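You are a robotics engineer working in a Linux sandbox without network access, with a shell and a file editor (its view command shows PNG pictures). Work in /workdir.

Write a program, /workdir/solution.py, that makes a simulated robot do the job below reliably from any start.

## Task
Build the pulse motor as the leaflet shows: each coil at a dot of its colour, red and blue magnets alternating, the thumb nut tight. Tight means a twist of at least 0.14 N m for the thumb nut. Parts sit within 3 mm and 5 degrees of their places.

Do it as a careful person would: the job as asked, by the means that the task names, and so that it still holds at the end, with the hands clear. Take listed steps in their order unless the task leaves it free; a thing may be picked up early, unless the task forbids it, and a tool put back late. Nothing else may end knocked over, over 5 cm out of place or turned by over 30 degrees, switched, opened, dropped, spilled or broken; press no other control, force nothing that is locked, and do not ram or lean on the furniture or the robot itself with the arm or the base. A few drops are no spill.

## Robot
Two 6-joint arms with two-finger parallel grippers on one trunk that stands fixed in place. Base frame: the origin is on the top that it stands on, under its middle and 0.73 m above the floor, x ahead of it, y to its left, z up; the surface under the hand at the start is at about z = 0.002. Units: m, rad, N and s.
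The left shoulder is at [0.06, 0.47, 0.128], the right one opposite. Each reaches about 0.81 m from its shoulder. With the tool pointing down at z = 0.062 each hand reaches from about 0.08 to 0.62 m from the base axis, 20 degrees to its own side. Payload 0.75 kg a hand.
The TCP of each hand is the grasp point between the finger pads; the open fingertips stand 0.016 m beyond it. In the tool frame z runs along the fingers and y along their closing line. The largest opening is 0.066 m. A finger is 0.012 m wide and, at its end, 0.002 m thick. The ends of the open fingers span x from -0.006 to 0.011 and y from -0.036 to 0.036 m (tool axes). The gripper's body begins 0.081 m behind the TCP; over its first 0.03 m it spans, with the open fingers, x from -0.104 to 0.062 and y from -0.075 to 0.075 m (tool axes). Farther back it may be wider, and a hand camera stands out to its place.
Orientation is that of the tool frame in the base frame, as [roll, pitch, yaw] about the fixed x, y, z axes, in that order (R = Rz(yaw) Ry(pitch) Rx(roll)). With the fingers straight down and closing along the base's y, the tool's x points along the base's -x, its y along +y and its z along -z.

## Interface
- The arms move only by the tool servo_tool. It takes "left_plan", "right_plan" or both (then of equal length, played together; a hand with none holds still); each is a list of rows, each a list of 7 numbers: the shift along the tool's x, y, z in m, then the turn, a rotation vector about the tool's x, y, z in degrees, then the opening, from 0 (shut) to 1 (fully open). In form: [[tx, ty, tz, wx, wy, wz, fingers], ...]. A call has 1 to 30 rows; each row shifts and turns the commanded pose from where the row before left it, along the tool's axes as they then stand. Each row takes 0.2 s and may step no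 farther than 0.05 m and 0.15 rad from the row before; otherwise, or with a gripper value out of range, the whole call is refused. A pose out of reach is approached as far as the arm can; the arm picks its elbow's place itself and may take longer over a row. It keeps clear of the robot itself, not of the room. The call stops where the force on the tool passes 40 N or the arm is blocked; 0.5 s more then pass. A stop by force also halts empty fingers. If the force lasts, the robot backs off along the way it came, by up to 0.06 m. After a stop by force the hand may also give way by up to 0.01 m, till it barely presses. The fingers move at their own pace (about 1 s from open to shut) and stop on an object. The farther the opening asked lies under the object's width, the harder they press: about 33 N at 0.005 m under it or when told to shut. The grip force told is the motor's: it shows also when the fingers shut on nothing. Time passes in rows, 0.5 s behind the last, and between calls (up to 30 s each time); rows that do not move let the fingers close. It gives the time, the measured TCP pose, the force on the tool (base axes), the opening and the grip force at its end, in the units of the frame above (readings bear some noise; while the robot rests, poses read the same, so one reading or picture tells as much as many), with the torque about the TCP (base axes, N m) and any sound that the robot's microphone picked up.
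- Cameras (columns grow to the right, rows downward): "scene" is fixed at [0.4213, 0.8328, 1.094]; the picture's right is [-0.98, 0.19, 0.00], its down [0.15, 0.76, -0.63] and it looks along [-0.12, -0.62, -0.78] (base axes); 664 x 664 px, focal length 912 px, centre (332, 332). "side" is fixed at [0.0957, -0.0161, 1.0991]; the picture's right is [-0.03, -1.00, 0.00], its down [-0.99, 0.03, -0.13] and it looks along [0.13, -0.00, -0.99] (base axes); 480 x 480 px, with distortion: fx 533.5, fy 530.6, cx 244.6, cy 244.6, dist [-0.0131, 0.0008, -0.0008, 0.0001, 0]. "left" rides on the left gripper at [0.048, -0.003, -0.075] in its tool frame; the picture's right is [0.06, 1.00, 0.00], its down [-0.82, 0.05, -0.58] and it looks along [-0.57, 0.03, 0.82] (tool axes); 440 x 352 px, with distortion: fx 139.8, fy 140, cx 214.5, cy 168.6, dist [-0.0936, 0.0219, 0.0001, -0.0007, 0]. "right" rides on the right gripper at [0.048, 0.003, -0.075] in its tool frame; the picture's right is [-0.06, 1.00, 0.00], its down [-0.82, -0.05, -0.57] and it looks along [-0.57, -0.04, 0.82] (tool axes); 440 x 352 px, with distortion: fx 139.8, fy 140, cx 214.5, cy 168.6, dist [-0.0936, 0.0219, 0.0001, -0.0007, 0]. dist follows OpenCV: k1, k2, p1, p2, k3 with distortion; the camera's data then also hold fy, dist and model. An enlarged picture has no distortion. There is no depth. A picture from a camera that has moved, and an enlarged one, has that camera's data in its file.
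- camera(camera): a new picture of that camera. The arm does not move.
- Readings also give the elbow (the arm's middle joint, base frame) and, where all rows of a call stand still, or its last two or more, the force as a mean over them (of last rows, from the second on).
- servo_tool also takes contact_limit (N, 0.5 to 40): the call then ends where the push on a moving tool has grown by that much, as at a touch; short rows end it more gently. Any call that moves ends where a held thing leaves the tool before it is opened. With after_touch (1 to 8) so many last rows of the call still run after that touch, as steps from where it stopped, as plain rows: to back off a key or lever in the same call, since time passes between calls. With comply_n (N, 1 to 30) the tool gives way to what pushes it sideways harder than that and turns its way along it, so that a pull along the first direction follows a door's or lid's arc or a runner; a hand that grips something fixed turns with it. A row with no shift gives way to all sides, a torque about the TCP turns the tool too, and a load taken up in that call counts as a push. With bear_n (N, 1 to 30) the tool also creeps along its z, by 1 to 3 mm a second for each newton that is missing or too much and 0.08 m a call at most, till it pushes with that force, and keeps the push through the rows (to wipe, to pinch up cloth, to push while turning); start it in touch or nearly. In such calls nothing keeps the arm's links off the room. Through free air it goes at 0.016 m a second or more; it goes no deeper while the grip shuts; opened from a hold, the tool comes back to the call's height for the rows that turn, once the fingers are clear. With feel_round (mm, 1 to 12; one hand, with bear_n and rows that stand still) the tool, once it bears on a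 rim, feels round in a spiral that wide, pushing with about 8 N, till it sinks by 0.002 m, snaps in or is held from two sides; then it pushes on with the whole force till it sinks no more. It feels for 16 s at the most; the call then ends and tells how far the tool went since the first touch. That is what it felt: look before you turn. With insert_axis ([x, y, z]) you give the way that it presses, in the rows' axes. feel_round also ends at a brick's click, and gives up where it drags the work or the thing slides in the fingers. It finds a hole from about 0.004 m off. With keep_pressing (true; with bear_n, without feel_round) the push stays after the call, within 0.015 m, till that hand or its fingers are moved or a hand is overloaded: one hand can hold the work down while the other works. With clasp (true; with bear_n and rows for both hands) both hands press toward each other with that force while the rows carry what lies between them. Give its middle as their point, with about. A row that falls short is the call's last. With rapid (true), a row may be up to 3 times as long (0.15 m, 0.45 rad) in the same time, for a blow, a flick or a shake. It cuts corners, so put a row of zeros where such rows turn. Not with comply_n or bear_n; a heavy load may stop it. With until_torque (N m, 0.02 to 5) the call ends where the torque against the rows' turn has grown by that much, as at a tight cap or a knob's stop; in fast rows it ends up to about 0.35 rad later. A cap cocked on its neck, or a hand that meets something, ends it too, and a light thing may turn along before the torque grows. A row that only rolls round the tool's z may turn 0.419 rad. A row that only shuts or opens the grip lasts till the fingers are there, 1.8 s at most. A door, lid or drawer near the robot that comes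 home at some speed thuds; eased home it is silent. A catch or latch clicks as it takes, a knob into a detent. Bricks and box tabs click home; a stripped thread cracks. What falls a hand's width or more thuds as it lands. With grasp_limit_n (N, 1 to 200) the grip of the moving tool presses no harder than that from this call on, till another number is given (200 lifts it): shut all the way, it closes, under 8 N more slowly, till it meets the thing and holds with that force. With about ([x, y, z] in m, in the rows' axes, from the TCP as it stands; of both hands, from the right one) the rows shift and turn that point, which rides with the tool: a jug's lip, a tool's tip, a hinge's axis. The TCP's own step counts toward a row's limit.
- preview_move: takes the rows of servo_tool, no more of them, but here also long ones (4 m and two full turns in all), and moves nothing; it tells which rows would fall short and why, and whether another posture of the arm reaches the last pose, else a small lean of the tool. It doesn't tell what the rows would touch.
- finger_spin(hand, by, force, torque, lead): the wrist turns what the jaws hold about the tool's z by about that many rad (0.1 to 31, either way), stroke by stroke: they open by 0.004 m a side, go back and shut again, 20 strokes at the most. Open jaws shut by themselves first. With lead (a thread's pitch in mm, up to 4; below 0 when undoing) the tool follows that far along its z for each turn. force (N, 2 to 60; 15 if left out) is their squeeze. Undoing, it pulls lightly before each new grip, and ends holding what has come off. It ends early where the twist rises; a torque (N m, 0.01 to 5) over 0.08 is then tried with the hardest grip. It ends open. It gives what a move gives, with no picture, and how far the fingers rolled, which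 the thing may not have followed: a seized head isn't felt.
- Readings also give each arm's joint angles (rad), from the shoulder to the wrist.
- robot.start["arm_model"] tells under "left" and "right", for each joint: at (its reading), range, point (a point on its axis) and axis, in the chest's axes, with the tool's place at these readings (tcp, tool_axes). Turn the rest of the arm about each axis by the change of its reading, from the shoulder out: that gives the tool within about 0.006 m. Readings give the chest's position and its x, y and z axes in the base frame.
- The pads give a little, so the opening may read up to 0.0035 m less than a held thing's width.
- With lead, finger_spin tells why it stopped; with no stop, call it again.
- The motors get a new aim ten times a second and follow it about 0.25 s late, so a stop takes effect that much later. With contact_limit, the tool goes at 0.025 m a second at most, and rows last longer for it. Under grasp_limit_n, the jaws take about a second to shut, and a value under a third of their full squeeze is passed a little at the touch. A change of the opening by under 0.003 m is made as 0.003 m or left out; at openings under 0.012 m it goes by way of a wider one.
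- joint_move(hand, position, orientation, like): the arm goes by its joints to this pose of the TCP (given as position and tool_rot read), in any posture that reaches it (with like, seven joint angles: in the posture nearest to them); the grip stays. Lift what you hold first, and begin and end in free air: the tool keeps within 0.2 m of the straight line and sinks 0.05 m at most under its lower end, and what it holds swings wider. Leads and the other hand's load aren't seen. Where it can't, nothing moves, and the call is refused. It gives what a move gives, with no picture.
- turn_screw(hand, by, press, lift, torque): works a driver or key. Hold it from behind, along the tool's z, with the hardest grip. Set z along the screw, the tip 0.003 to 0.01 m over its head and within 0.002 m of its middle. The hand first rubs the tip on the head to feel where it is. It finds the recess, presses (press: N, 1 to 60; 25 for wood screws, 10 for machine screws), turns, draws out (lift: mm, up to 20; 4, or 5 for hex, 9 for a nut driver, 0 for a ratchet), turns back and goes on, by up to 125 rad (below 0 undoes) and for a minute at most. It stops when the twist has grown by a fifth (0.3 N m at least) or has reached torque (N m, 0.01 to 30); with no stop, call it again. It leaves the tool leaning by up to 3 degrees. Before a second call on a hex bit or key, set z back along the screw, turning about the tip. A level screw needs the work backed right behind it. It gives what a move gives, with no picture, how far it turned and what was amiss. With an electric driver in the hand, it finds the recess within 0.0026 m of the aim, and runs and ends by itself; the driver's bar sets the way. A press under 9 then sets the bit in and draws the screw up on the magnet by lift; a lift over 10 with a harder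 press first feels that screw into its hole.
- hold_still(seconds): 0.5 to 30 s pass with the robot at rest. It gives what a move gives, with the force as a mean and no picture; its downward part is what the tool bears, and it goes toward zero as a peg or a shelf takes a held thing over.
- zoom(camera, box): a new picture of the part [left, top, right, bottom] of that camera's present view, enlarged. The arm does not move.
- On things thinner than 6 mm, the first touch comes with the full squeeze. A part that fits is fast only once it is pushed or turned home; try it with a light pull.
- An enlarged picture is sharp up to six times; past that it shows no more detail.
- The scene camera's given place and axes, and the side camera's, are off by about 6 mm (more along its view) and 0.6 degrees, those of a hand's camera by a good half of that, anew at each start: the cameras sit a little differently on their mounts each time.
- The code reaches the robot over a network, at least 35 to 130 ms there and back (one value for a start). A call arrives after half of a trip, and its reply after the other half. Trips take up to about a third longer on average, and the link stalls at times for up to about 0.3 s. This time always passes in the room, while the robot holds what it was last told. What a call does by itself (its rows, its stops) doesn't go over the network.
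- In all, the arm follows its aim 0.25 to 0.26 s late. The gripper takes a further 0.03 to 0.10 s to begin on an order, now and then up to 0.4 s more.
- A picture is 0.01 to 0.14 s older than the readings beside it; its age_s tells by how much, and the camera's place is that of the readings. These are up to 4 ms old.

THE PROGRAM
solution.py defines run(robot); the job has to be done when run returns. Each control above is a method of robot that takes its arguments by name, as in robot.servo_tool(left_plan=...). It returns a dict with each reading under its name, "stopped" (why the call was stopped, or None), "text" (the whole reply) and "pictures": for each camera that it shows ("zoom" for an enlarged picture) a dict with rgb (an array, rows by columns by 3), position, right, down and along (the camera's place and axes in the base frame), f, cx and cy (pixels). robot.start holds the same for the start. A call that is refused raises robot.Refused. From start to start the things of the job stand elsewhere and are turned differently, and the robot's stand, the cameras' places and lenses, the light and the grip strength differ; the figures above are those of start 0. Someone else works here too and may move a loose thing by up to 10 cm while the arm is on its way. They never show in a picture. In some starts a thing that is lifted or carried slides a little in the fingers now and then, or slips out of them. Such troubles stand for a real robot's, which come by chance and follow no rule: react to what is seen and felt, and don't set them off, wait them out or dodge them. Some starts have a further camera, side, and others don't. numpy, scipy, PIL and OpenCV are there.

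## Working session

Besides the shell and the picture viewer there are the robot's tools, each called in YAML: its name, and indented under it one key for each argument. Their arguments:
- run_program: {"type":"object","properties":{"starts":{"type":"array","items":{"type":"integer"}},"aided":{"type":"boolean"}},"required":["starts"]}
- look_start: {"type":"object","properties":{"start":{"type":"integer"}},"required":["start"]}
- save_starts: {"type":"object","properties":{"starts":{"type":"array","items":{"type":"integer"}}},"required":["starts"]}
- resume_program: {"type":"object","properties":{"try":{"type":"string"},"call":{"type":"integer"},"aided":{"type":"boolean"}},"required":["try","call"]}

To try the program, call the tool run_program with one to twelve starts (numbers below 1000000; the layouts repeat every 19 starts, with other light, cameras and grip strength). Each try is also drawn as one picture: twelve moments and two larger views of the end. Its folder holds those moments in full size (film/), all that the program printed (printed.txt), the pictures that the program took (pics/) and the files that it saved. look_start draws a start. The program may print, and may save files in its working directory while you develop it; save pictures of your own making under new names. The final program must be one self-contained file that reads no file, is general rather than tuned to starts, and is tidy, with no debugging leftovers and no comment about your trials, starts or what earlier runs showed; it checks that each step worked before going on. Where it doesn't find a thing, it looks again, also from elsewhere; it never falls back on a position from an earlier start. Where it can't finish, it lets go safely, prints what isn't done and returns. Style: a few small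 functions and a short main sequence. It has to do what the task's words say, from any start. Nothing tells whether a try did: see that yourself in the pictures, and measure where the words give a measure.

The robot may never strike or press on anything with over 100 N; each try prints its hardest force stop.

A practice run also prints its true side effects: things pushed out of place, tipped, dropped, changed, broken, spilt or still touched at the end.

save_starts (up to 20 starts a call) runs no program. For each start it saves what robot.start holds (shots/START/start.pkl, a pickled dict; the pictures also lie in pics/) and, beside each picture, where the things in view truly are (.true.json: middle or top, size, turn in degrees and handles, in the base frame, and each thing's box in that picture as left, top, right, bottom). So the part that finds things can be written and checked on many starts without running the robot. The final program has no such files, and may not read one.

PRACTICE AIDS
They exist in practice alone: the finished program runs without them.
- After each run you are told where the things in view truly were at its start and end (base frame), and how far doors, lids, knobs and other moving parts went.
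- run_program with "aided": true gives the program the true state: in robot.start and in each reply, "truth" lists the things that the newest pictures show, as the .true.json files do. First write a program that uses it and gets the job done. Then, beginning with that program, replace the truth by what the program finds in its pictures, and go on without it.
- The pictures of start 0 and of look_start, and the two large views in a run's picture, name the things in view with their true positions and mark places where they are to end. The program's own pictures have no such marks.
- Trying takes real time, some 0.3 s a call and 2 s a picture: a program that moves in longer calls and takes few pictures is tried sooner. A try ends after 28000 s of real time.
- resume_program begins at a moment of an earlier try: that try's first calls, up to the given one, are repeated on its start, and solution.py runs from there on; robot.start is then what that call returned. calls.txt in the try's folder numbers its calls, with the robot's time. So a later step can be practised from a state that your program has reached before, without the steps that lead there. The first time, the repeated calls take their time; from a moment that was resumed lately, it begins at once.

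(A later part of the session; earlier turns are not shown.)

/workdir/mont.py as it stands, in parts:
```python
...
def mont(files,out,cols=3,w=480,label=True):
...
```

```bash
cd /workdir && cat src/d_arm.py && cat t_geo.py && cat rz.py && cat lay.py && cat mont.py
```

```text
# ---------------------------------------------------------------- one arm

JOINTS = [0, 1, 3, 4, 5, 6]
FINE_JOINTS = [1, 2, 3]
FULL_OPENING = 66


class Arm:
    """An arm with its camera. Its poses are the true ones: the joints' zero offsets are allowed for."""

    def __init__(self, robot, side):
        self.robot, self.side, self.sign = robot, side, 1 if side == "left" else -1
        model, self.lens = robot.start["arm_model"][side], robot.start["pictures"][side]
        shoulder, elbow, wrist = 1000 * np.array(model["point"])[[1, 3, 5]]
        self.shoulder = shoulder + 1000 * np.array(robot.start["chest position"])
        self.lengths = norm([elbow - shoulder, wrist - elbow, 1000 * np.array(model["tcp"]) - wrist], axis=1)
        self.crook = np.arccos((elbow - shoulder)[2] / self.lengths[0]) - model["at"][1]
        self.mirror = np.array([-self.sign, 1, 1, -self.sign, 1, -self.sign])
        self.limits = np.array(model["range"])[JOINTS]
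        self.offsets, self.way, self.trim = np.zeros(6), np.ones(6), np.zeros(6)
        self.opening, self.aim = FULL_OPENING, None
        self.read(robot.start)
        self.mount = inv(self.forward(self.joints)) @ camera_pose(self.lens)

    def read(self, reply):
        self.reply = reply
        self.joints = np.array(reply[self.side + "_joint angles"])[JOINTS]
        self.gap = 1000 * reply[self.side + "_finger_gap"]

    def forward(self, joints):
        a, (upper, fore, hand) = joints * self.mirror, self.lengths
        return (pose(self.shoulder) @ about_z(a[0]) @ about_y(a[1] + self.crook) @ up(upper)
                @ about_y(a[2] - self.crook) @ up(fore) @ about_z(a[3]) @ about_y(a[4]) @ about_z(a[5]) @ up(hand))

    def inverse(self, T):
        """The joint readings at which the tool is at T; beyond reach, those of the stretched arm."""
        upper, fore, hand = self.lengths
        x, y, z = T[:3, 3] - hand * T[:3, 2] - self.shoulder
        bend = np.arccos(np.clip((x * x + y * y + z * z - upper ** 2 - fore ** 2) / (2 * upper * fore), -1, 1))
        lean = np.arctan2(np.hypot(x, y), z) - np.arctan2(fore * np.sin(bend), upper + fore * np.cos(bend))
        W = about_y(-lean - bend) @ about_z(-np.arctan2(y, x)) @ T
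        return self.mirror * [np.arctan2(y, x), lean - self.crook, bend + self.crook, np.arctan2(W[1, 2], W[0, 2]),
                              tilt(W), np.arctan2(W[2, 1], -W[2, 0])] - self.offsets

    def tool(self, joints=None):
        return self.forward((self.joints if joints is None else joints) + self.offsets)

    def lag(self, joints):
        """How far friction and weight leave each joint from its aim, by the way it last turned."""
        stretch = norm((self.tool(joints)[:3, 3] - self.shoulder)[:2])
        return np.where(self.way > 0, [-5, 5, 1.5, -4, -3, -9], [5, 0.07 * stretch, 16, 3, 2, 7]) / 1000

    def reset_aim(self):
        """Makes the commanded pose known, by an absolute move to where the arm is."""
        aim = self.forward(self.joints - self.lag(self.joints))
        self.read(self.robot.joint_move(hand=self.side, position=(aim[:3, 3] / 1000).tolist(),
                                        orientation=Rotation.from_matrix(aim[:3, :3]).as_euler("xyz").tolist(),
                                        like=self.reply[self.side + "_joint angles"]))
        self.aim = aim

    def play(self, path, **options):
        """Runs through a list of joint readings, one a row."""
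        if self.aim is None:
            self.reset_aim()
        rows = []
        for before, joints in zip([self.joints] + path, path):
            self.way = np.where(abs(joints - before) > 0.001, np.sign(joints - before), self.way)
            rows += self.rows(self.forward(joints - self.lag(joints)))
        self.send(rows, **options)

    def rows(self, aim):
        """The rows, mostly one, that take the commanded pose on to a new aim."""
        shift, turn = np.split(twist(inv(self.aim) @ aim), 2)
        self.aim, count = aim, 1 + int(max(norm(shift) / 48, norm(turn) / 0.145))
        return [np.r_[apply(pose(turn=-turn * i / count), shift) / 1000 / count, np.degrees(turn) / count,
                      self.opening / FULL_OPENING].tolist() for i in range(count)]

    def send(self, rows, **options):
        for first in range(0, len(rows), 30):
            self.read(self.robot.servo_tool(**{self.side + "_plan": rows[first:first + 30]}, **options))
            if self.reply["stopped"] or "out of reach" in self.reply["text"]:
                self.aim = None
                raise Trouble(f"the {self.side} arm stopped: {self.reply['stopped'] or 'out of reach'}")

    def line(self, goal, step=25):
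        """Joint readings along the straight way to a pose."""
        start, end = self.tool(), self.inverse(goal)
        count = int(1 + max(norm(goal[:3, 3] - start[:3, 3]) / step, abs(end - self.joints).max() / 0.12,
                            norm(twist(inv(start) @ goal)[3:]) / 0.09))
        path = []
        for share in np.arange(1, count + 1) / count:
            T = self.tool(self.joints + share * (end - self.joints))
            T[:3, 3] = start[:3, 3] + share * (goal[:3, 3] - start[:3, 3])
            path.append(self.inverse(T))
        return path

    def move(self, goal, step=25):
        path = self.line(goal, step)
        self.play(path + path[-1:])

    def nudge(self, point, goal, rows=1):
        """Shifts a point of the tool to a nearby goal, by the three joints that move most finely."""
        here = apply(self.tool(), point)
        slopes = [apply(self.tool(self.joints + 1e-4 * e), point) - here for e in np.eye(6)[FINE_JOINTS]]
        change, lag = np.zeros(6), self.lag(self.joints)
        change[FINE_JOINTS] = 1e-4 * np.linalg.solve(np.transpose(slopes), goal - here)
        self.way = np.where(abs(change) > 0.0012, np.sign(change), self.way)
        start = self.inverse(self.aim) + self.offsets + 0.85 * (lag - self.lag(self.joints))
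        change *= change * self.way > 0
        self.send([row for i in range(rows) for row in self.rows(self.forward(start + change * (i + 1) / rows))])

    def settle(self, point, goal, within=0.4):
        """Nudges till a point of the tool rests at the goal; gives how far aside it is left."""
        for _ in range(10):
            miss = apply(self.tool(), point) - goal
            if norm(miss[:2]) < within and abs(miss[2]) < 1:
                break
            self.nudge(point, goal)
        return norm((apply(self.tool(), point) - goal)[:2])

    def fingers(self, opening, **options):
        self.opening = min(opening, FULL_OPENING)
        self.send([[0, 0, 0, 0, 0, 0, self.opening / FULL_OPENING]] * 2, **options)

    def look(self, points):
        """An enlarged picture, from the hand's camera, of the part of its view that holds the points."""
        camera = self.tool() @ self.mount
        return View(zoom(self.robot, self.side, self.lens, apply(inv(camera), points)), camera)


def camera_pose(picture):
    axes = np.array([picture["right"], picture["down"], picture["along"]]).T
    return pose(1000 * np.array(picture["position"]), Rotation.from_matrix(axes).as_rotvec())


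def zoom(robot, name, lens, points):
    """An enlarged picture around points that are given in the camera's frame."""
    flat = np.clip(points[:, :2] / np.maximum(points[:, 2:], 1), -1.8, 1.8)
    square, (k1, k2) = (flat ** 2).sum(1, keepdims=True), lens.get("dist", (0, 0))[:2]
    uv = lens["f"] * flat * (1 + k1 * square + k2 * square ** 2) + (lens["cx"], lens["cy"])
    size = np.array(lens["rgb"].shape[1::-1])
    low = np.clip(uv.min(0), 0, size - 30)
    box = np.r_[low, np.clip(uv.max(0), low + 30, size)]
    return robot.zoom(camera=name, box=box.round().astype(int).tolist())["pictures"]["zoom"]


def around(T, radius, foot, top):
    """Points on an upright cylinder about a pose."""
    return apply(T, [(x, y, z) for x, y in radius * circle(12) for z in (foot, top)])

import pickle
np.set_printoptions(precision=2,suppress=True,linewidth=200)
class Shape:
    def __init__(s,rings,drums=(),lines=()): s.rings,s.drums,s.lines=rings,drums,lines
C=circle(6)
BASE=Shape([(*(71.5*c),5.2,0) for c in C]+[(*(48*c),3.5,22) for c in C]+[(*(48*c),5.05,19.5) for c in C]+[(0,0,77.8,0),(0,0,78.9,-1.2),(0,0,3.2,72),(0,0,4.25,70)],[(*(48*c),5.05,0,19.5) for c in C]+[(0,0,4.25,0,70),(0,0,78.9,-14,-1.2)])
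def DOWN(x,y,z,yaw=0,lean=0): return pose((x,y,z))@about_z(yaw)@about_y(np.pi+lean)
def run(robot):
    LOG=[]
    try: main(robot,LOG)
    finally: pickle.dump(LOG,open('log.pkl','wb'))
def main(robot,LOG):
    arms=[Arm(robot,h) for h in('left','right')]
    tr={t['name']:t for t in robot.start['truth']}
    t=tr['stator base'];B=pose((t['centre'][0]*1000,t['centre'][1]*1000,18),(0,0,np.radians(t['yaw'])))
    for a in arms:
        print(a.crook,a.lengths,a.tool()[:3,3],robot.start[a.side+'_position'],a.inverse(a.tool())-a.joints,a.mount[:3,3])
        a.move(DOWN(230,a.sign*380,170))
    for a in arms:
        d=B[:2,3]-a.shoulder[:2];az=np.arctan2(d[1],d[0]);u=d/norm(d);obs=[]
        for back,z,yaw,lean in((130,130,2.8,0),(100,110,2.2,0),(50,135,1.4,0),(20,135,0,0),(70,125,0,-.45),(150,125,0,-.8),(50,135,-1.4,0),(100,110,-2.2,0),(170,120,-2.8,-.2)):
            a.move(DOWN(*(B[:2,3]-back*u),z,az+yaw,lean));v=a.look(around(B,95,0,30))
            T=search(v,BASE,[B@pose((0,0,z),(0,0,w)) for w in(-.06,0,.06) for z in(-6,0,6)],36,2)
            T,q=refine(v,BASE,T,(50,50,50,1,1,1),(12,12,8,8,6,4,3,2,2));print(a.side,a.joints,q,twist(inv(B)@T)*[1,1,1,57,57,57])
            LOG.append(('cal',a.side,a.joints,v.rgb,v.f,v.centre,v.camera,T,q))
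            if q>.45: obs.append((a.joints,inv(v.camera)@T))
            if not hasattr(a,'m0'):a.m0=a.mount
            sig=np.r_[.02,.01,.01,.05,.05,.05,[2.5]*3,[.006]*3,1,1,1,.001,.001,.01]
            def res(y):
                x=y*sig
                return np.r_[np.ravel([twist(inv(B@pose(x[12:15],x[15:]))@a.forward(j+x[:6])@a.m0@pose(x[6:9],x[9:12])@M)/[.3,.3,.3,.003,.003,.002] for j,M in obs]),y]
            r=least_squares(res,np.zeros(18),loss='soft_l1');x=r.x*sig;a.offsets=x[:6];a.mount=a.m0@pose(x[6:9],x[9:12])
        print(np.degrees(x[:6]),a.mount[:3,3],x[12:15],r.fun[:-18].reshape(-1,6).std(0))
        rng=np.random.default_rng(1)
        for i in range(3):
            G=DOWN(*(B[:2,3]-rng.uniform(0,20)*u+rng.uniform(-5,5,2)),122,az)
            for st in (2,5,20):
              e=[];d=np.array([-u[1],u[0]])
              for k in range(6):
                G2=pose((*(k*0.4*(u+d)),0))@G
                a.move(up(12)@G2);a.move(G2,st);m=a.tool()[:3,3]-G2[:3,3];e.append((m[:2]@u,m[:2]@d,m[2]))
              print('step',st,*[x.round(1) for x in np.array(e).T])
            e=[]
            a.move(up(22)@G)
            for k in range(7):
                G2=up(18-3*k)@G;a.play([a.inverse(G2)]);m=a.tool()[:3,3]-G2[:3,3];e.append((m[:2]@u,m[:2]@d,m[2]))
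            print('down  ',*[x.round(1) for x in np.array(e).T])
        for n,t in tr.items():
            c=np.array(t['centre'])*1000;d=c[:2]-a.shoulder[:2]
            if a.sign==1 or n in('leaflet','terminal nut','white stator coil') or (n!='stator base' and c[1]*a.sign<0): continue
            az=np.arctan2(d[1],d[0]);r=t['size'][0]*500
            if n=='stator base': c[2]=80;r=12
            for yaw,lean,dist in((0,0,60),(0,-.35,65),(0,-.7,85),(.6,-.5,75),(-.6,-.5,75)):
                G=DOWN(*c,az+yaw,lean)@up(-dist+15*(n=='stator base'))
                if lean==0: a.move(DOWN(*c[:2],130,az))
                a.move(G);v=a.look(around(pose(c),r+6,-15,15));LOG.append((n,a.side,a.joints,v.rgb,v.f,v.centre,v.camera,t))
            if n=='thumb nut':
                for cam in('scene','side'):
                    p=robot.start['pictures'][cam];z=zoom(robot,cam,p,apply(inv(camera_pose(p)),around(a.tool(),90,-110,20)))
            a.move(DOWN(*c[:2],130,az))
        for yaw in(0,.8,1.6,2.4):
          if 0:
            a.move(DOWN(280,150,100,-yaw))
            for cam in('scene','side'):
                p=robot.start['pictures'][cam];z=zoom(robot,cam,p,apply(inv(camera_pose(p)),around(a.tool(),90,-110,20)));LOG.append(('hand',z,a.tool()))
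        a.move(DOWN(230,a.sign*380,170))
        a.move(DOWN(330,a.sign*100,190,np.pi*0.7*a.sign*-1));z=robot.zoom(camera=a.side,box=[0,0,440,352])['pictures']['zoom'];LOG.append(('full',z,a.tool(),a.mount))
        a.move(DOWN(330,a.sign*100,190,0));z=robot.zoom(camera=a.side,box=[0,0,440,352])['pictures']['zoom'];LOG.append(('full',z,a.tool(),a.mount))
        for g in (30,0,66):
            a.fingers(g);z=robot.zoom(camera=a.side,box=[140,110,290,230])['pictures']['zoom'];LOG.append(('fing',z,a.gap,a.mount))
        a.move(DOWN(230,a.sign*380,170))
    for cam in('scene','side'):
        p=robot.start['pictures'][cam];z=zoom(robot,cam,p,apply(inv(camera_pose(p)),around(pose((600,0,0)),210,0,260)));LOG.append(('leaf',z))
from vis0 import *
from scipy import ndimage as ndi
from PIL import ImageDraw
def rzmap(obs,centres,rr,zz,st=0.1,npk=5):
    r=np.arange(*rr,st);z=np.arange(*zz,st);R,Z=np.meshgrid(r,z);M=np.zeros(R.shape);a=np.linspace(0,2*np.pi,24,endpoint=False)
    for v,T in obs:
        for c in centres:
            for an in a+np.random.rand():
                P=lambda R,an:v.px(apply(T,np.dstack([c[0]+R*np.cos(an),c[1]+R*np.sin(an),Z])))
                u=P(R,an);t=P(R,an+1e-3)-u;n=t[...,::-1]*(1,-1)/np.linalg.norm(t,axis=2,keepdims=True)
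                g=np.linalg.norm(v.sample(u+.5*n)-v.sample(u-.5*n),axis=2);M+=np.sqrt(g)
    M/=len(obs)*len(centres)*24
    pk=np.argwhere(M==ndi.maximum_filter(M,7));pk=sorted(pk,key=lambda p:-M[tuple(p)])[:npk]
    print('  '.join('r%.2f z%.2f (%.2f)'%(r[j],z[i],M[i,j]) for i,j in pk))
    im=cv2.applyColorMap((255*(M-M.min())/np.ptp(M)).astype(np.uint8)[::-1],cv2.COLORMAP_TURBO)[...,::-1]
    im=Image.fromarray(im).resize((300,300));ImageDraw.Draw(im).text((2,2),f'r{rr} z{zz}');return im
import pickle,json,glob,sys
def things(s):
    seen={}
    for f in glob.glob(f'shots/{s}/pics/*.true.json'):
        for t in json.load(open(f))['things']:
            seen[(t['name'],tuple(t['centre']))]=t
    return [seen[k] for k in sorted(seen)]
if __name__=='__main__':
  for s in range(19):
    print(s,' '.join(''.join(w[0] for w in t['name'].split())+'(%d,%d%s)'%(t['centre'][0]*1000,t['centre'][1]*1000,(' T%d'%t['tilt'] if t['tilt'] else '')+(' Y%d'%t['yaw'] if 'base' in t['name'] else '')) for t in things(s)))
import sys
from PIL import Image, ImageDraw
def mont(files,out,cols=3,w=480,label=True):
    rows=(len(files)+cols-1)//cols
    ims=[Image.open(f).convert('RGB') if isinstance(f,str) else f for f in files]
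    h=int(w*ims[0].size[1]/ims[0].size[0])
    im=Image.new('RGB',(w*cols,h*rows))
    for i,a in enumerate(ims):
        s=min(w/a.size[0],h/a.size[1])
        a=a.resize((int(a.size[0]*s),int(a.size[1]*s)),Image.LANCZOS)
        if label and isinstance(files[i],str): ImageDraw.Draw(a).text((3,3),files[i].split('/')[-1],fill=(255,255,0))
        im.paste(a,((i%cols)*w,(i//cols)*h))
    im.save(out)
if __name__=='__main__':
    mont(sys.argv[4:],sys.argv[1],int(sys.argv[2]),int(sys.argv[3]))
```

View /workdir/start0/pics/000_scene.png

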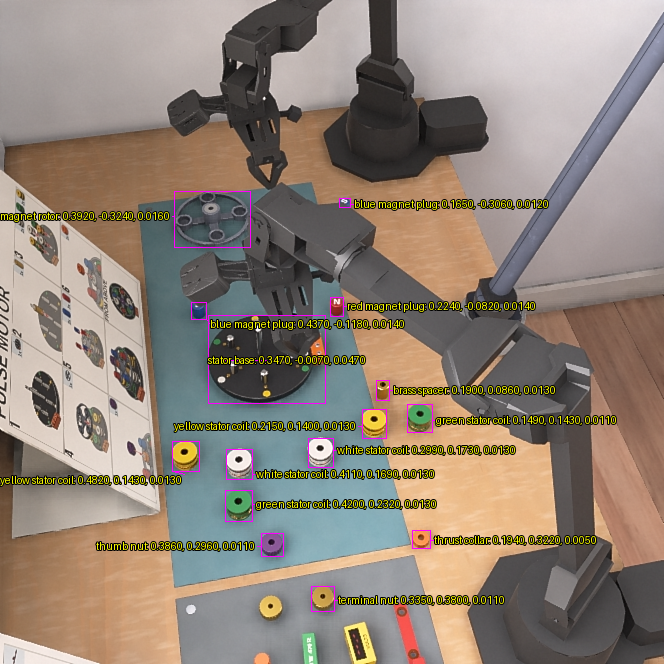

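```bash
cd /workdir && python3 lay.py; ls runs runs/008_start8 v | head -100; cat shots/0/pics/*scene*.true.json | head -c 2500
```

```text
0 bmp(165,-306) bmp(437,-118) bs(190,86) gsc(149,143) gsc(420,232) mr(392,-324) rmp(163,-167) rmp(224,-82) sb(347,-7 Y-91) tn(335,380) tc(194,322) tn(386,296) wsc(299,173) wsc(411,169) ysc(215,140) ysc(482,143)
1 bmp(29,-141) bmp(152,-88 T10) bs(132,222) gsc(245,206) gsc(309,250) l(569,10) mr(251,-296) rmp(116,-7) rmp(242,-126) sb(372,-61 Y178) tc(170,292) tn(408,316) wsc(293,114) wsc(411,99) ysc(214,46) ysc(386,224)
2 bmp(150,-282) bmp(157,-106) bs(270,70) gsc(205,127 T7) gsc(350,162) mr(342,-287) rmp(187,25) rmp(465,-48) sb(336,-76 Y-84) tn(335,330) tc(226,195) tn(383,221) wsc(361,82) wsc(476,93) ysc(137,-38) ysc(489,173)
3 bmp(285,-102) bmp(290,-232) bs(530,275) gsc(83,234) gsc(255,217) mr(415,-234) rmp(186,-256) rmp(473,-56) sb(326,6 Y-90) tn(335,380) tc(349,150) tn(432,308) wsc(195,110 T4) wsc(438,154) ysc(116,44) ysc(387,235)
4 bmp(175,-153) bmp(423,-247) bs(252,282 T8) gsc(137,163) gsc(275,212) mr(307,-279) rmp(63,-139) rmp(163,17) sb(341,-55 Y-99) tn(350,330) tc(85,265) tn(419,264) wsc(374,108) wsc(430,95) ysc(148,88 T5) ysc(417,180)
5 bmp(223,-69) bmp(328,-371) bs(120,264) gsc(189,122) gsc(339,198) mr(365,-237) rmp(217,27) rmp(253,-248) sb(347,10 Y-90) tn(335,380) tc(359,138) tn(465,259) wsc(276,141) wsc(415,148) ysc(201,196 T5) ysc(401,260)
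6 bmp(252,-298) bmp(429,-100) bs(503,296) gsc(223,97) gsc(299,192) mr(94,-167 T1) rmp(142,88) rmp(436,5) sb(281,-53 Y-92) tn(285,330) tc(400,219) tn(453,283) wsc(296,102) wsc(410,73) ysc(110,-32) ysc(435,157)
7 bmp(284,-146) bmp(481,-189) bs(259,287) gsc(199,192 T5) gsc(340,256) l(619,10) mr(348,-309) rmp(131,-331) rmp(465,0) sb(316,-18 Y-100) tc(452,53) tn(397,253) wsc(275,138) wsc(398,183) ysc(197,114 T4) ysc(474,196)
8 bmp(261,-121) bmp(467,-88) bs(429,184) gsc(212,201) gsc(341,220) l(625,-10) mr(388,-213) rmp(132,-318) rmp(171,-172) sb(347,10 Y-90) tc(362,164) tn(384,298) wsc(213,62) wsc(477,54) ysc(175,-33) ysc(427,128)
9 bmp(243,-132) bmp(352,-126) bs(212,366) gsc(151,158 T5) gsc(160,291) l(581,13) mr(409,-318) rmp(178,-78) rmp(200,-206) sb(345,22 Y-86) tc(332,138) tn(221,272) wsc(263,204) wsc(351,214) ysc(151,87 T5) ysc(388,277)
10 bmp(105,-278) bmp(238,-149) bs(468,21) gsc(252,212) gsc(335,215) l(619,10) mr(372,-195) rmp(229,-258) rmp(300,-305) sb(354,8 Y-91) tc(412,263) tn(489,223) wsc(205,27 T6) wsc(392,134) ysc(210,138) ysc(397,215)
11 bmp(75,-176) bmp(223,-241) bs(399,181) gsc(116,25) gsc(252,183) l(579,-59) mr(279,-408) rmp(115,-243) rmp(125,-68) sb(322,-126 Y-3) tc(202,284) tn(346,206) wsc(249,101) wsc(388,35) ysc(182,56) ysc(432,114)
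12 bmp(228,-257) bmp(248,-311) bs(183,291) gsc(174,221) gsc(242,185) l(622,4) mr(402,-203) rmp(201,-332 T9) rmp(468,34) sb(333,3 Y-89) tc(238,284) tn(452,345) wsc(365,167) wsc(449,136) ysc(154,133) ysc(308,237)
13 bmp(153,-12) bmp(157,92) bs(229,164) gsc(243,257) gsc(335,212) l(619,10) mr(406,-237) rmp(199,-161 T8) rmp(448,-55) sb(316,-34 Y-86) tc(59,100) tn(483,310) wsc(293,146) wsc(481,-1) ysc(215,109) ysc(464,109)
14 bmp(198,-248) bmp(235,-174) bs(142,20) gsc(178,226) gsc(193,166) mr(367,-263) rmp(197,-389) rmp(326,154) sb(298,-40 Y-90) tn(285,330) tc(110,163) tn(388,266) wsc(262,83) wsc(342,86) ysc(136,103) ysc(404,104)
15 bmp(230,-123) bmp(320,-376) bs(139,-108) gsc(270,203) gsc(351,169) l(575,-23) mr(314,-244) rmp(99,-248) rmp(206,-335) sb(288,4 Y-87) tc(336,234) tn(362,290) wsc(253,142) wsc(421,-4) ysc(112,64) ysc(424,112)
16 bmp(177,-37) bmp(255,-196) bs(141,40) gsc(156,163) gsc(271,229) mr(406,-242) rmp(246,-74) rmp(303,-163) sb(369,-24 Y-93) tn(335,380) tc(578,251) tn(455,201) wsc(334,181) wsc(465,138) ysc(233,134) ysc(364,281)
17 bmp(153,-229) bmp(230,-76) bs(418,67) gsc(300,149) gsc(319,216) l(625,-31) mr(359,-245) rmp(123,-34) rmp(174,-52) sb(340,-56 Y0) tc(373,190) tn(346,329 T10) wsc(205,174 T6) wsc(298,78) ysc(174,58) ysc(370,124)
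18 bmp(199,-45 T8) bmp(311,-337) bs(174,53) gsc(97,190) gsc(240,180) l(615,4) mr(300,-216) rmp(185,-183) rmp(218,72) sb(344,4 Y178) tc(477,-50) tn(466,183) wsc(305,157) wsc(396,143) ysc(131,107) ysc(361,224)
runs:
002_start15
003_start0
005_start0
006_start5
006_start8
007_start5
008_start8

runs/008_start8:
calls.txt
film
film.png
log.pkl
pics
printed.txt
solution.py

v:
a.png
b.png
m_scene0.png
m_scene1.png
m_side0.png
m_side1.png
{"time_s": 0.0, "things": [{"name": "stator base", "centre": [0.347, -0.007, 0.047], "size": [0.158, 0.173, 0.089], "yaw": -91.0, "tilt": 0, "foot_top_z": [0.002, 0.091], "box": [208, 315, 325, 403]}, {"name": "yellow stator coil", "centre": [0.215, 0.14, 0.013], "size": [0.034, 0.034, 0.022], "yaw": -104.0, "tilt": 0, "foot_top_z": [0.002, 0.024], "box": [362, 409, 386, 438]}, {"name": "green stator coil", "centre": [0.42, 0.232, 0.013], "size": [0.034, 0.034, 0.022], "yaw": -43.0, "tilt": 0, "foot_top_z": [0.002, 0.024], "box": [225, 490, 252, 521]}, {"name": "white stator coil", "centre": [0.411, 0.169, 0.013], "size": [0.034, 0.034, 0.022], "yaw": 103.0, "tilt": 0, "foot_top_z": [0.002, 0.024], "box": [226, 449, 252, 479]}, {"name": "yellow stator coil", "centre": [0.482, 0.143, 0.013], "size": [0.034, 0.034, 0.022], "yaw": -179.0, "tilt": 0, "foot_top_z": [0.002, 0.024], "box": [172, 441, 199, 471]}, {"name": "green stator coil", "centre": [0.149, 0.143, 0.011], "size": [0.034, 0.034, 0.022], "yaw": 130.0, "tilt": 0, "foot_top_z": [0.0, 0.022], "box": [407, 404, 432, 432]}, {"name": "white stator coil", "centre": [0.299, 0.173, 0.013], "size": [0.034, 0.034, 0.022], "yaw": 121.0, "tilt": 0, "foot_top_z": [0.002, 0.024], "box": [308, 438, 333, 467]}, {"name": "brass spacer", "centre": [0.19, 0.086, 0.013], "size": [0.018, 0.018, 0.026], "yaw":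 -140.0, "tilt": 0, "foot_top_z": [0.0, 0.026], "box": [376, 380, 389, 400]}, {"name": "magnet rotor", "centre": [0.392, -0.324, 0.016], "size": [0.128, 0.128, 0.028], "yaw": -177.0, "tilt": 0, "foot_top_z": [0.002, 0.03], "box": [174, 191, 250, 247]}, {"name": "red magnet plug", "centre": [0.163, -0.167, 0.012], "size": [0.02, 0.02, 0.024], "yaw": -126.0, "tilt": 0, "foot_top_z": [0.0, 0.024]}, {"name": "blue magnet plug", "centre": [0.437, -0.118, 0.014], "size": [0.02, 0.02, 0.024], "yaw": -173.0, "tilt": 0, "foot_top_z": [0.002, 0.026], "box": [191, 302, 206, 319]}, {"name": "red magnet plug", "centre": [0.224, -0.082, 0.014], "size": [0.02, 0.02, 0.024], "yaw": -13.0, "tilt": 0, "foot_top_z": [0.002, 0.026], "box": [330, 297, 343, 316]}, {"name": "blue magnet plug", "centre": [0.165, -0.306, 0.012], "size": [0.02, 0.02, 0.024], "yaw": -143.0, "tilt": 0, "foot_top_z": [0.0, 0.024], "box": [339, 198, 350, 207]}, {"name": "thrust collar", "centre": [0.194, 0.322, 0.005], "size": [0.022, 0.022, 0.01], "yaw": 96.0, "tilt": 0, "foot_top_z": [0.0, 0.01], "box": [412, 530, 430, 548]}, {"name": "thumb nut", "centre": 
```

```bash
cd /workdir && cat vis0.py | head -60; python3 -c "
import pickle
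for f in ('runs/006_start5','runs/006_start8','runs/007_start5','runs/008_start8'):
    try: L=pickle.load(open(f+'/log.pkl','rb'))
    except Exception as e: print(f,e); continue
    print(f,len(L))
    import collections
    try: print(collections.Counter((e[0] if not isinstance(e,dict) else tuple(e.keys())) for e in L))
    except Exception as e: print(e, type(L[0]))
"
```

```text
import cv2, numpy as np
from scipy.spatial.transform import Rotation as Rot
from PIL import Image
# units: mm
def pose(t=(0,0,0),w=(0,0,0)):
    T=np.eye(4);T[:3,:3]=cv2.Rodrigues(np.array(w,float))[0];T[:3,3]=t;return T
def turn(T): return Rot.from_matrix(T[:3,:3]).as_rotvec()
def apply(T,P): return np.asarray(P,float)@T[:3,:3].T+T[:3,3]
inv=np.linalg.inv
class View:
    def __init__(s,p):
        s.rgb=p['rgb'];s.f=p['f'];s.c=np.array([p['cx'],p['cy']])-0.5
        s.T=pose(p['position']*1000);s.T[:3,:3]=Rot.from_matrix(np.array([p['right'],p['down'],p['along']]).T).as_matrix()
        s.lab=cv2.GaussianBlur(cv2.cvtColor(s.rgb.astype(np.float32)/255,cv2.COLOR_RGB2Lab),(0,0),0.8)
    def px(s,P): return s.f*P[...,:2]/np.maximum(P[...,2:],1)+s.c
    def inside(s,uv,m=3): return (uv>m).all(-1)&(uv<np.array(s.rgb.shape[1::-1])-1-m).all(-1)
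    def sample(s,uv): return cv2.remap(s.lab,uv.astype(np.float32),None,cv2.INTER_LINEAR,borderMode=cv2.BORDER_REPLICATE)
def hidden(P,eye,drums,margin=-0.1):
    out=np.zeros(len(P),bool);d=eye-P;dz=np.where(np.abs(d[:,2])<1e-6,1e-6,d[:,2])
    for x,y,r,z0,z1 in drums:
        a,b=np.clip((z0-P[:,2])/dz,0,1),np.clip((z1-0.1-P[:,2])/dz,0,1);o=P[:,:2]-(x,y)
        t=np.clip(-(o*d[:,:2]).sum(1)/((d[:,:2]**2).sum(1)+1e-9),a,b)
        out|=(b>a)&(np.linalg.norm(o+t[:,None]*d[:,:2],axis=1)<r+margin)
    return out
def outline(shape,eye,step=1.5):
    rings,drums=shape;P=[];D=[];I=[]
    for i,(x,y,r,z) in enumerate(rings):
        a=np.linspace(0,2*np.pi,int(18*r**.5/step),endpoint=False);c,s=np.cos(a),np.sin(a)
        P.append(np.c_[x+r*c,y+r*s,z+0*a]);D.append(np.c_[-s,c,0*a]);I+=[i]*len(a)
    for i,(x,y,r,z0,z1) in enumerate(drums):
        d=np.hypot(eye[0]-x,eye[1]-y);z=np.arange(z0+1,z1-1,1.5*step)
        if d>1.5*r:
            for sg in(1,-1):
                a=np.arctan2(eye[1]-y,eye[0]-x)+sg*np.arccos(r/d)
                P.append(np.c_[x+r*np.cos(a)+0*z,y+r*np.sin(a)+0*z,z]);D.append(np.c_[0*z,0*z,sg+0*z]);I+=[100+i]*len(z)
    P,D,I=np.vstack(P),np.vstack(D),np.array(I);k=~hidden(P,eye,drums)
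    return P[k],D[k],I[k]
def trace(v,shape,T,step=1.5):
    P,D,I=outline(shape,inv(T)[:3,3],step);uv=v.px(apply(T,P));t=v.px(apply(T,P+0.01*D))-uv
    n=t[:,::-1]*(-1,1)/(np.linalg.norm(t,axis=1,keepdims=True)+1e-12)
    return P,uv,n,I
def search(v,shape,Ts,span,step=1.0):
    scale=v.f/Ts[0][2,3];k=min(1,1.3/(scale*step))
    lab=cv2.resize(v.lab,None,fx=k,fy=k,interpolation=cv2.INTER_AREA)
    gx,gy=cv2.Sobel(lab,-1,1,0)/8,cv2.Sobel(lab,-1,0,1)/8
    a,b,c=(gx*gx).sum(2),(gy*gy).sum(2),(gx*gy).sum(2)
    m=cv2.GaussianBlur(np.dstack([a-b,2*c])/(a+b+9)[...,None],(0,0),0.7);m=np.pad(m,((1,1),(1,1),(0,0)))
    g=np.arange(-span,span+step/2,step);G=np.array([(x,y,0) for x in g for y in g]);best=(-1,None)
    for T in Ts:
        P,uv,n,I=trace(v,shape,T,2.5)
        U=(v.px(apply(T,P)[None]+(G@T[:3,:3].T)[:,None])+.5)*k+.5
        M=cv2.remap(m,U.astype(np.float32),None,cv2.INTER_LINEAR)
        sc=(M*np.c_[n[:,0]**2-n[:,1]**2,2*n[:,0]*n[:,1]]).sum((1,2))/len(P)
        if sc.max()>best[0]:best=(sc.max(),T@pose(G[sc.argmax()]))
    return best
def edges(v,uv,n,reach):
    s=np.arange(-reach-1.5,reach+1.6,0.5);t=n[:,::-1]*(1,-1)
    pr=sum(v.sample(uv[:,None]+o*t[:,None]+s[None,:,None]*n[:,None]) for o in(-1.5,0,1.5))/3
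    g=np.linalg.norm(pr[:,2:]-pr[:,:-2],axis=2);a,b,c=g[:,:-2],g[:,1:-1],g[:,2:];s=s[2:-2]
    w=(b>=a)&(b>c)&(b>1.0);j=(w*np.sqrt(b)*np.exp(-(s/reach)**2)).argmax(1);i=np.arange(len(uv))
runs/006_start5 300
Counter({'go': 164, 'pic': 116, 'name': 20})
runs/006_start8 [Errno 2] No such file or directory: 'runs/006_start8/log.pkl'
runs/007_start5 47
Counter({'cal': 9, 'hand': 8, 'stator base': 5, 'yellow stator coil': 5, 'green stator coil': 5, 'brass spacer': 5, 'thrust collar': 5, 'thumb nut': 5})
runs/008_start8 35
Counter({'cal': 18, 'stator base': 5, 'magnet rotor': 5, 'fing': 3, 'full': 2, 'red magnet plug': 2})
```

```bash
cd /workdir && python3 -c "
import pickle
from PIL import Image
from mont import mont
L=pickle.load(open('runs/007_start5/log.pkl','rb'))
ims=[]
for n in ('stator base','yellow stator coil','brass spacer','thrust collar','thumb nut'):
    E=[e for e in L if e[0]==n]
    ims+=[Image.fromarray(E[i][3]) for i in (0,1,2)]
L=pickle.load(open('runs/008_start8/log.pkl','rb'))
E=[e for e in L if e[0]=='magnet rotor']
ims+=[Image.fromarray(E[i][3]) for i in (0,1,2)]
E=[e for e in L if e[0]=='red magnet plug']
ims+=[Image.fromarray(e[3]) for e in E]
mont(ims,'v/a.png',5,330)
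ims=[Image.fromarray(e[1]['rgb']) for e in L if e[0] in('fing','full')]
mont(ims,'v/b.png',3,440)
"
```

```text
(no output)
```

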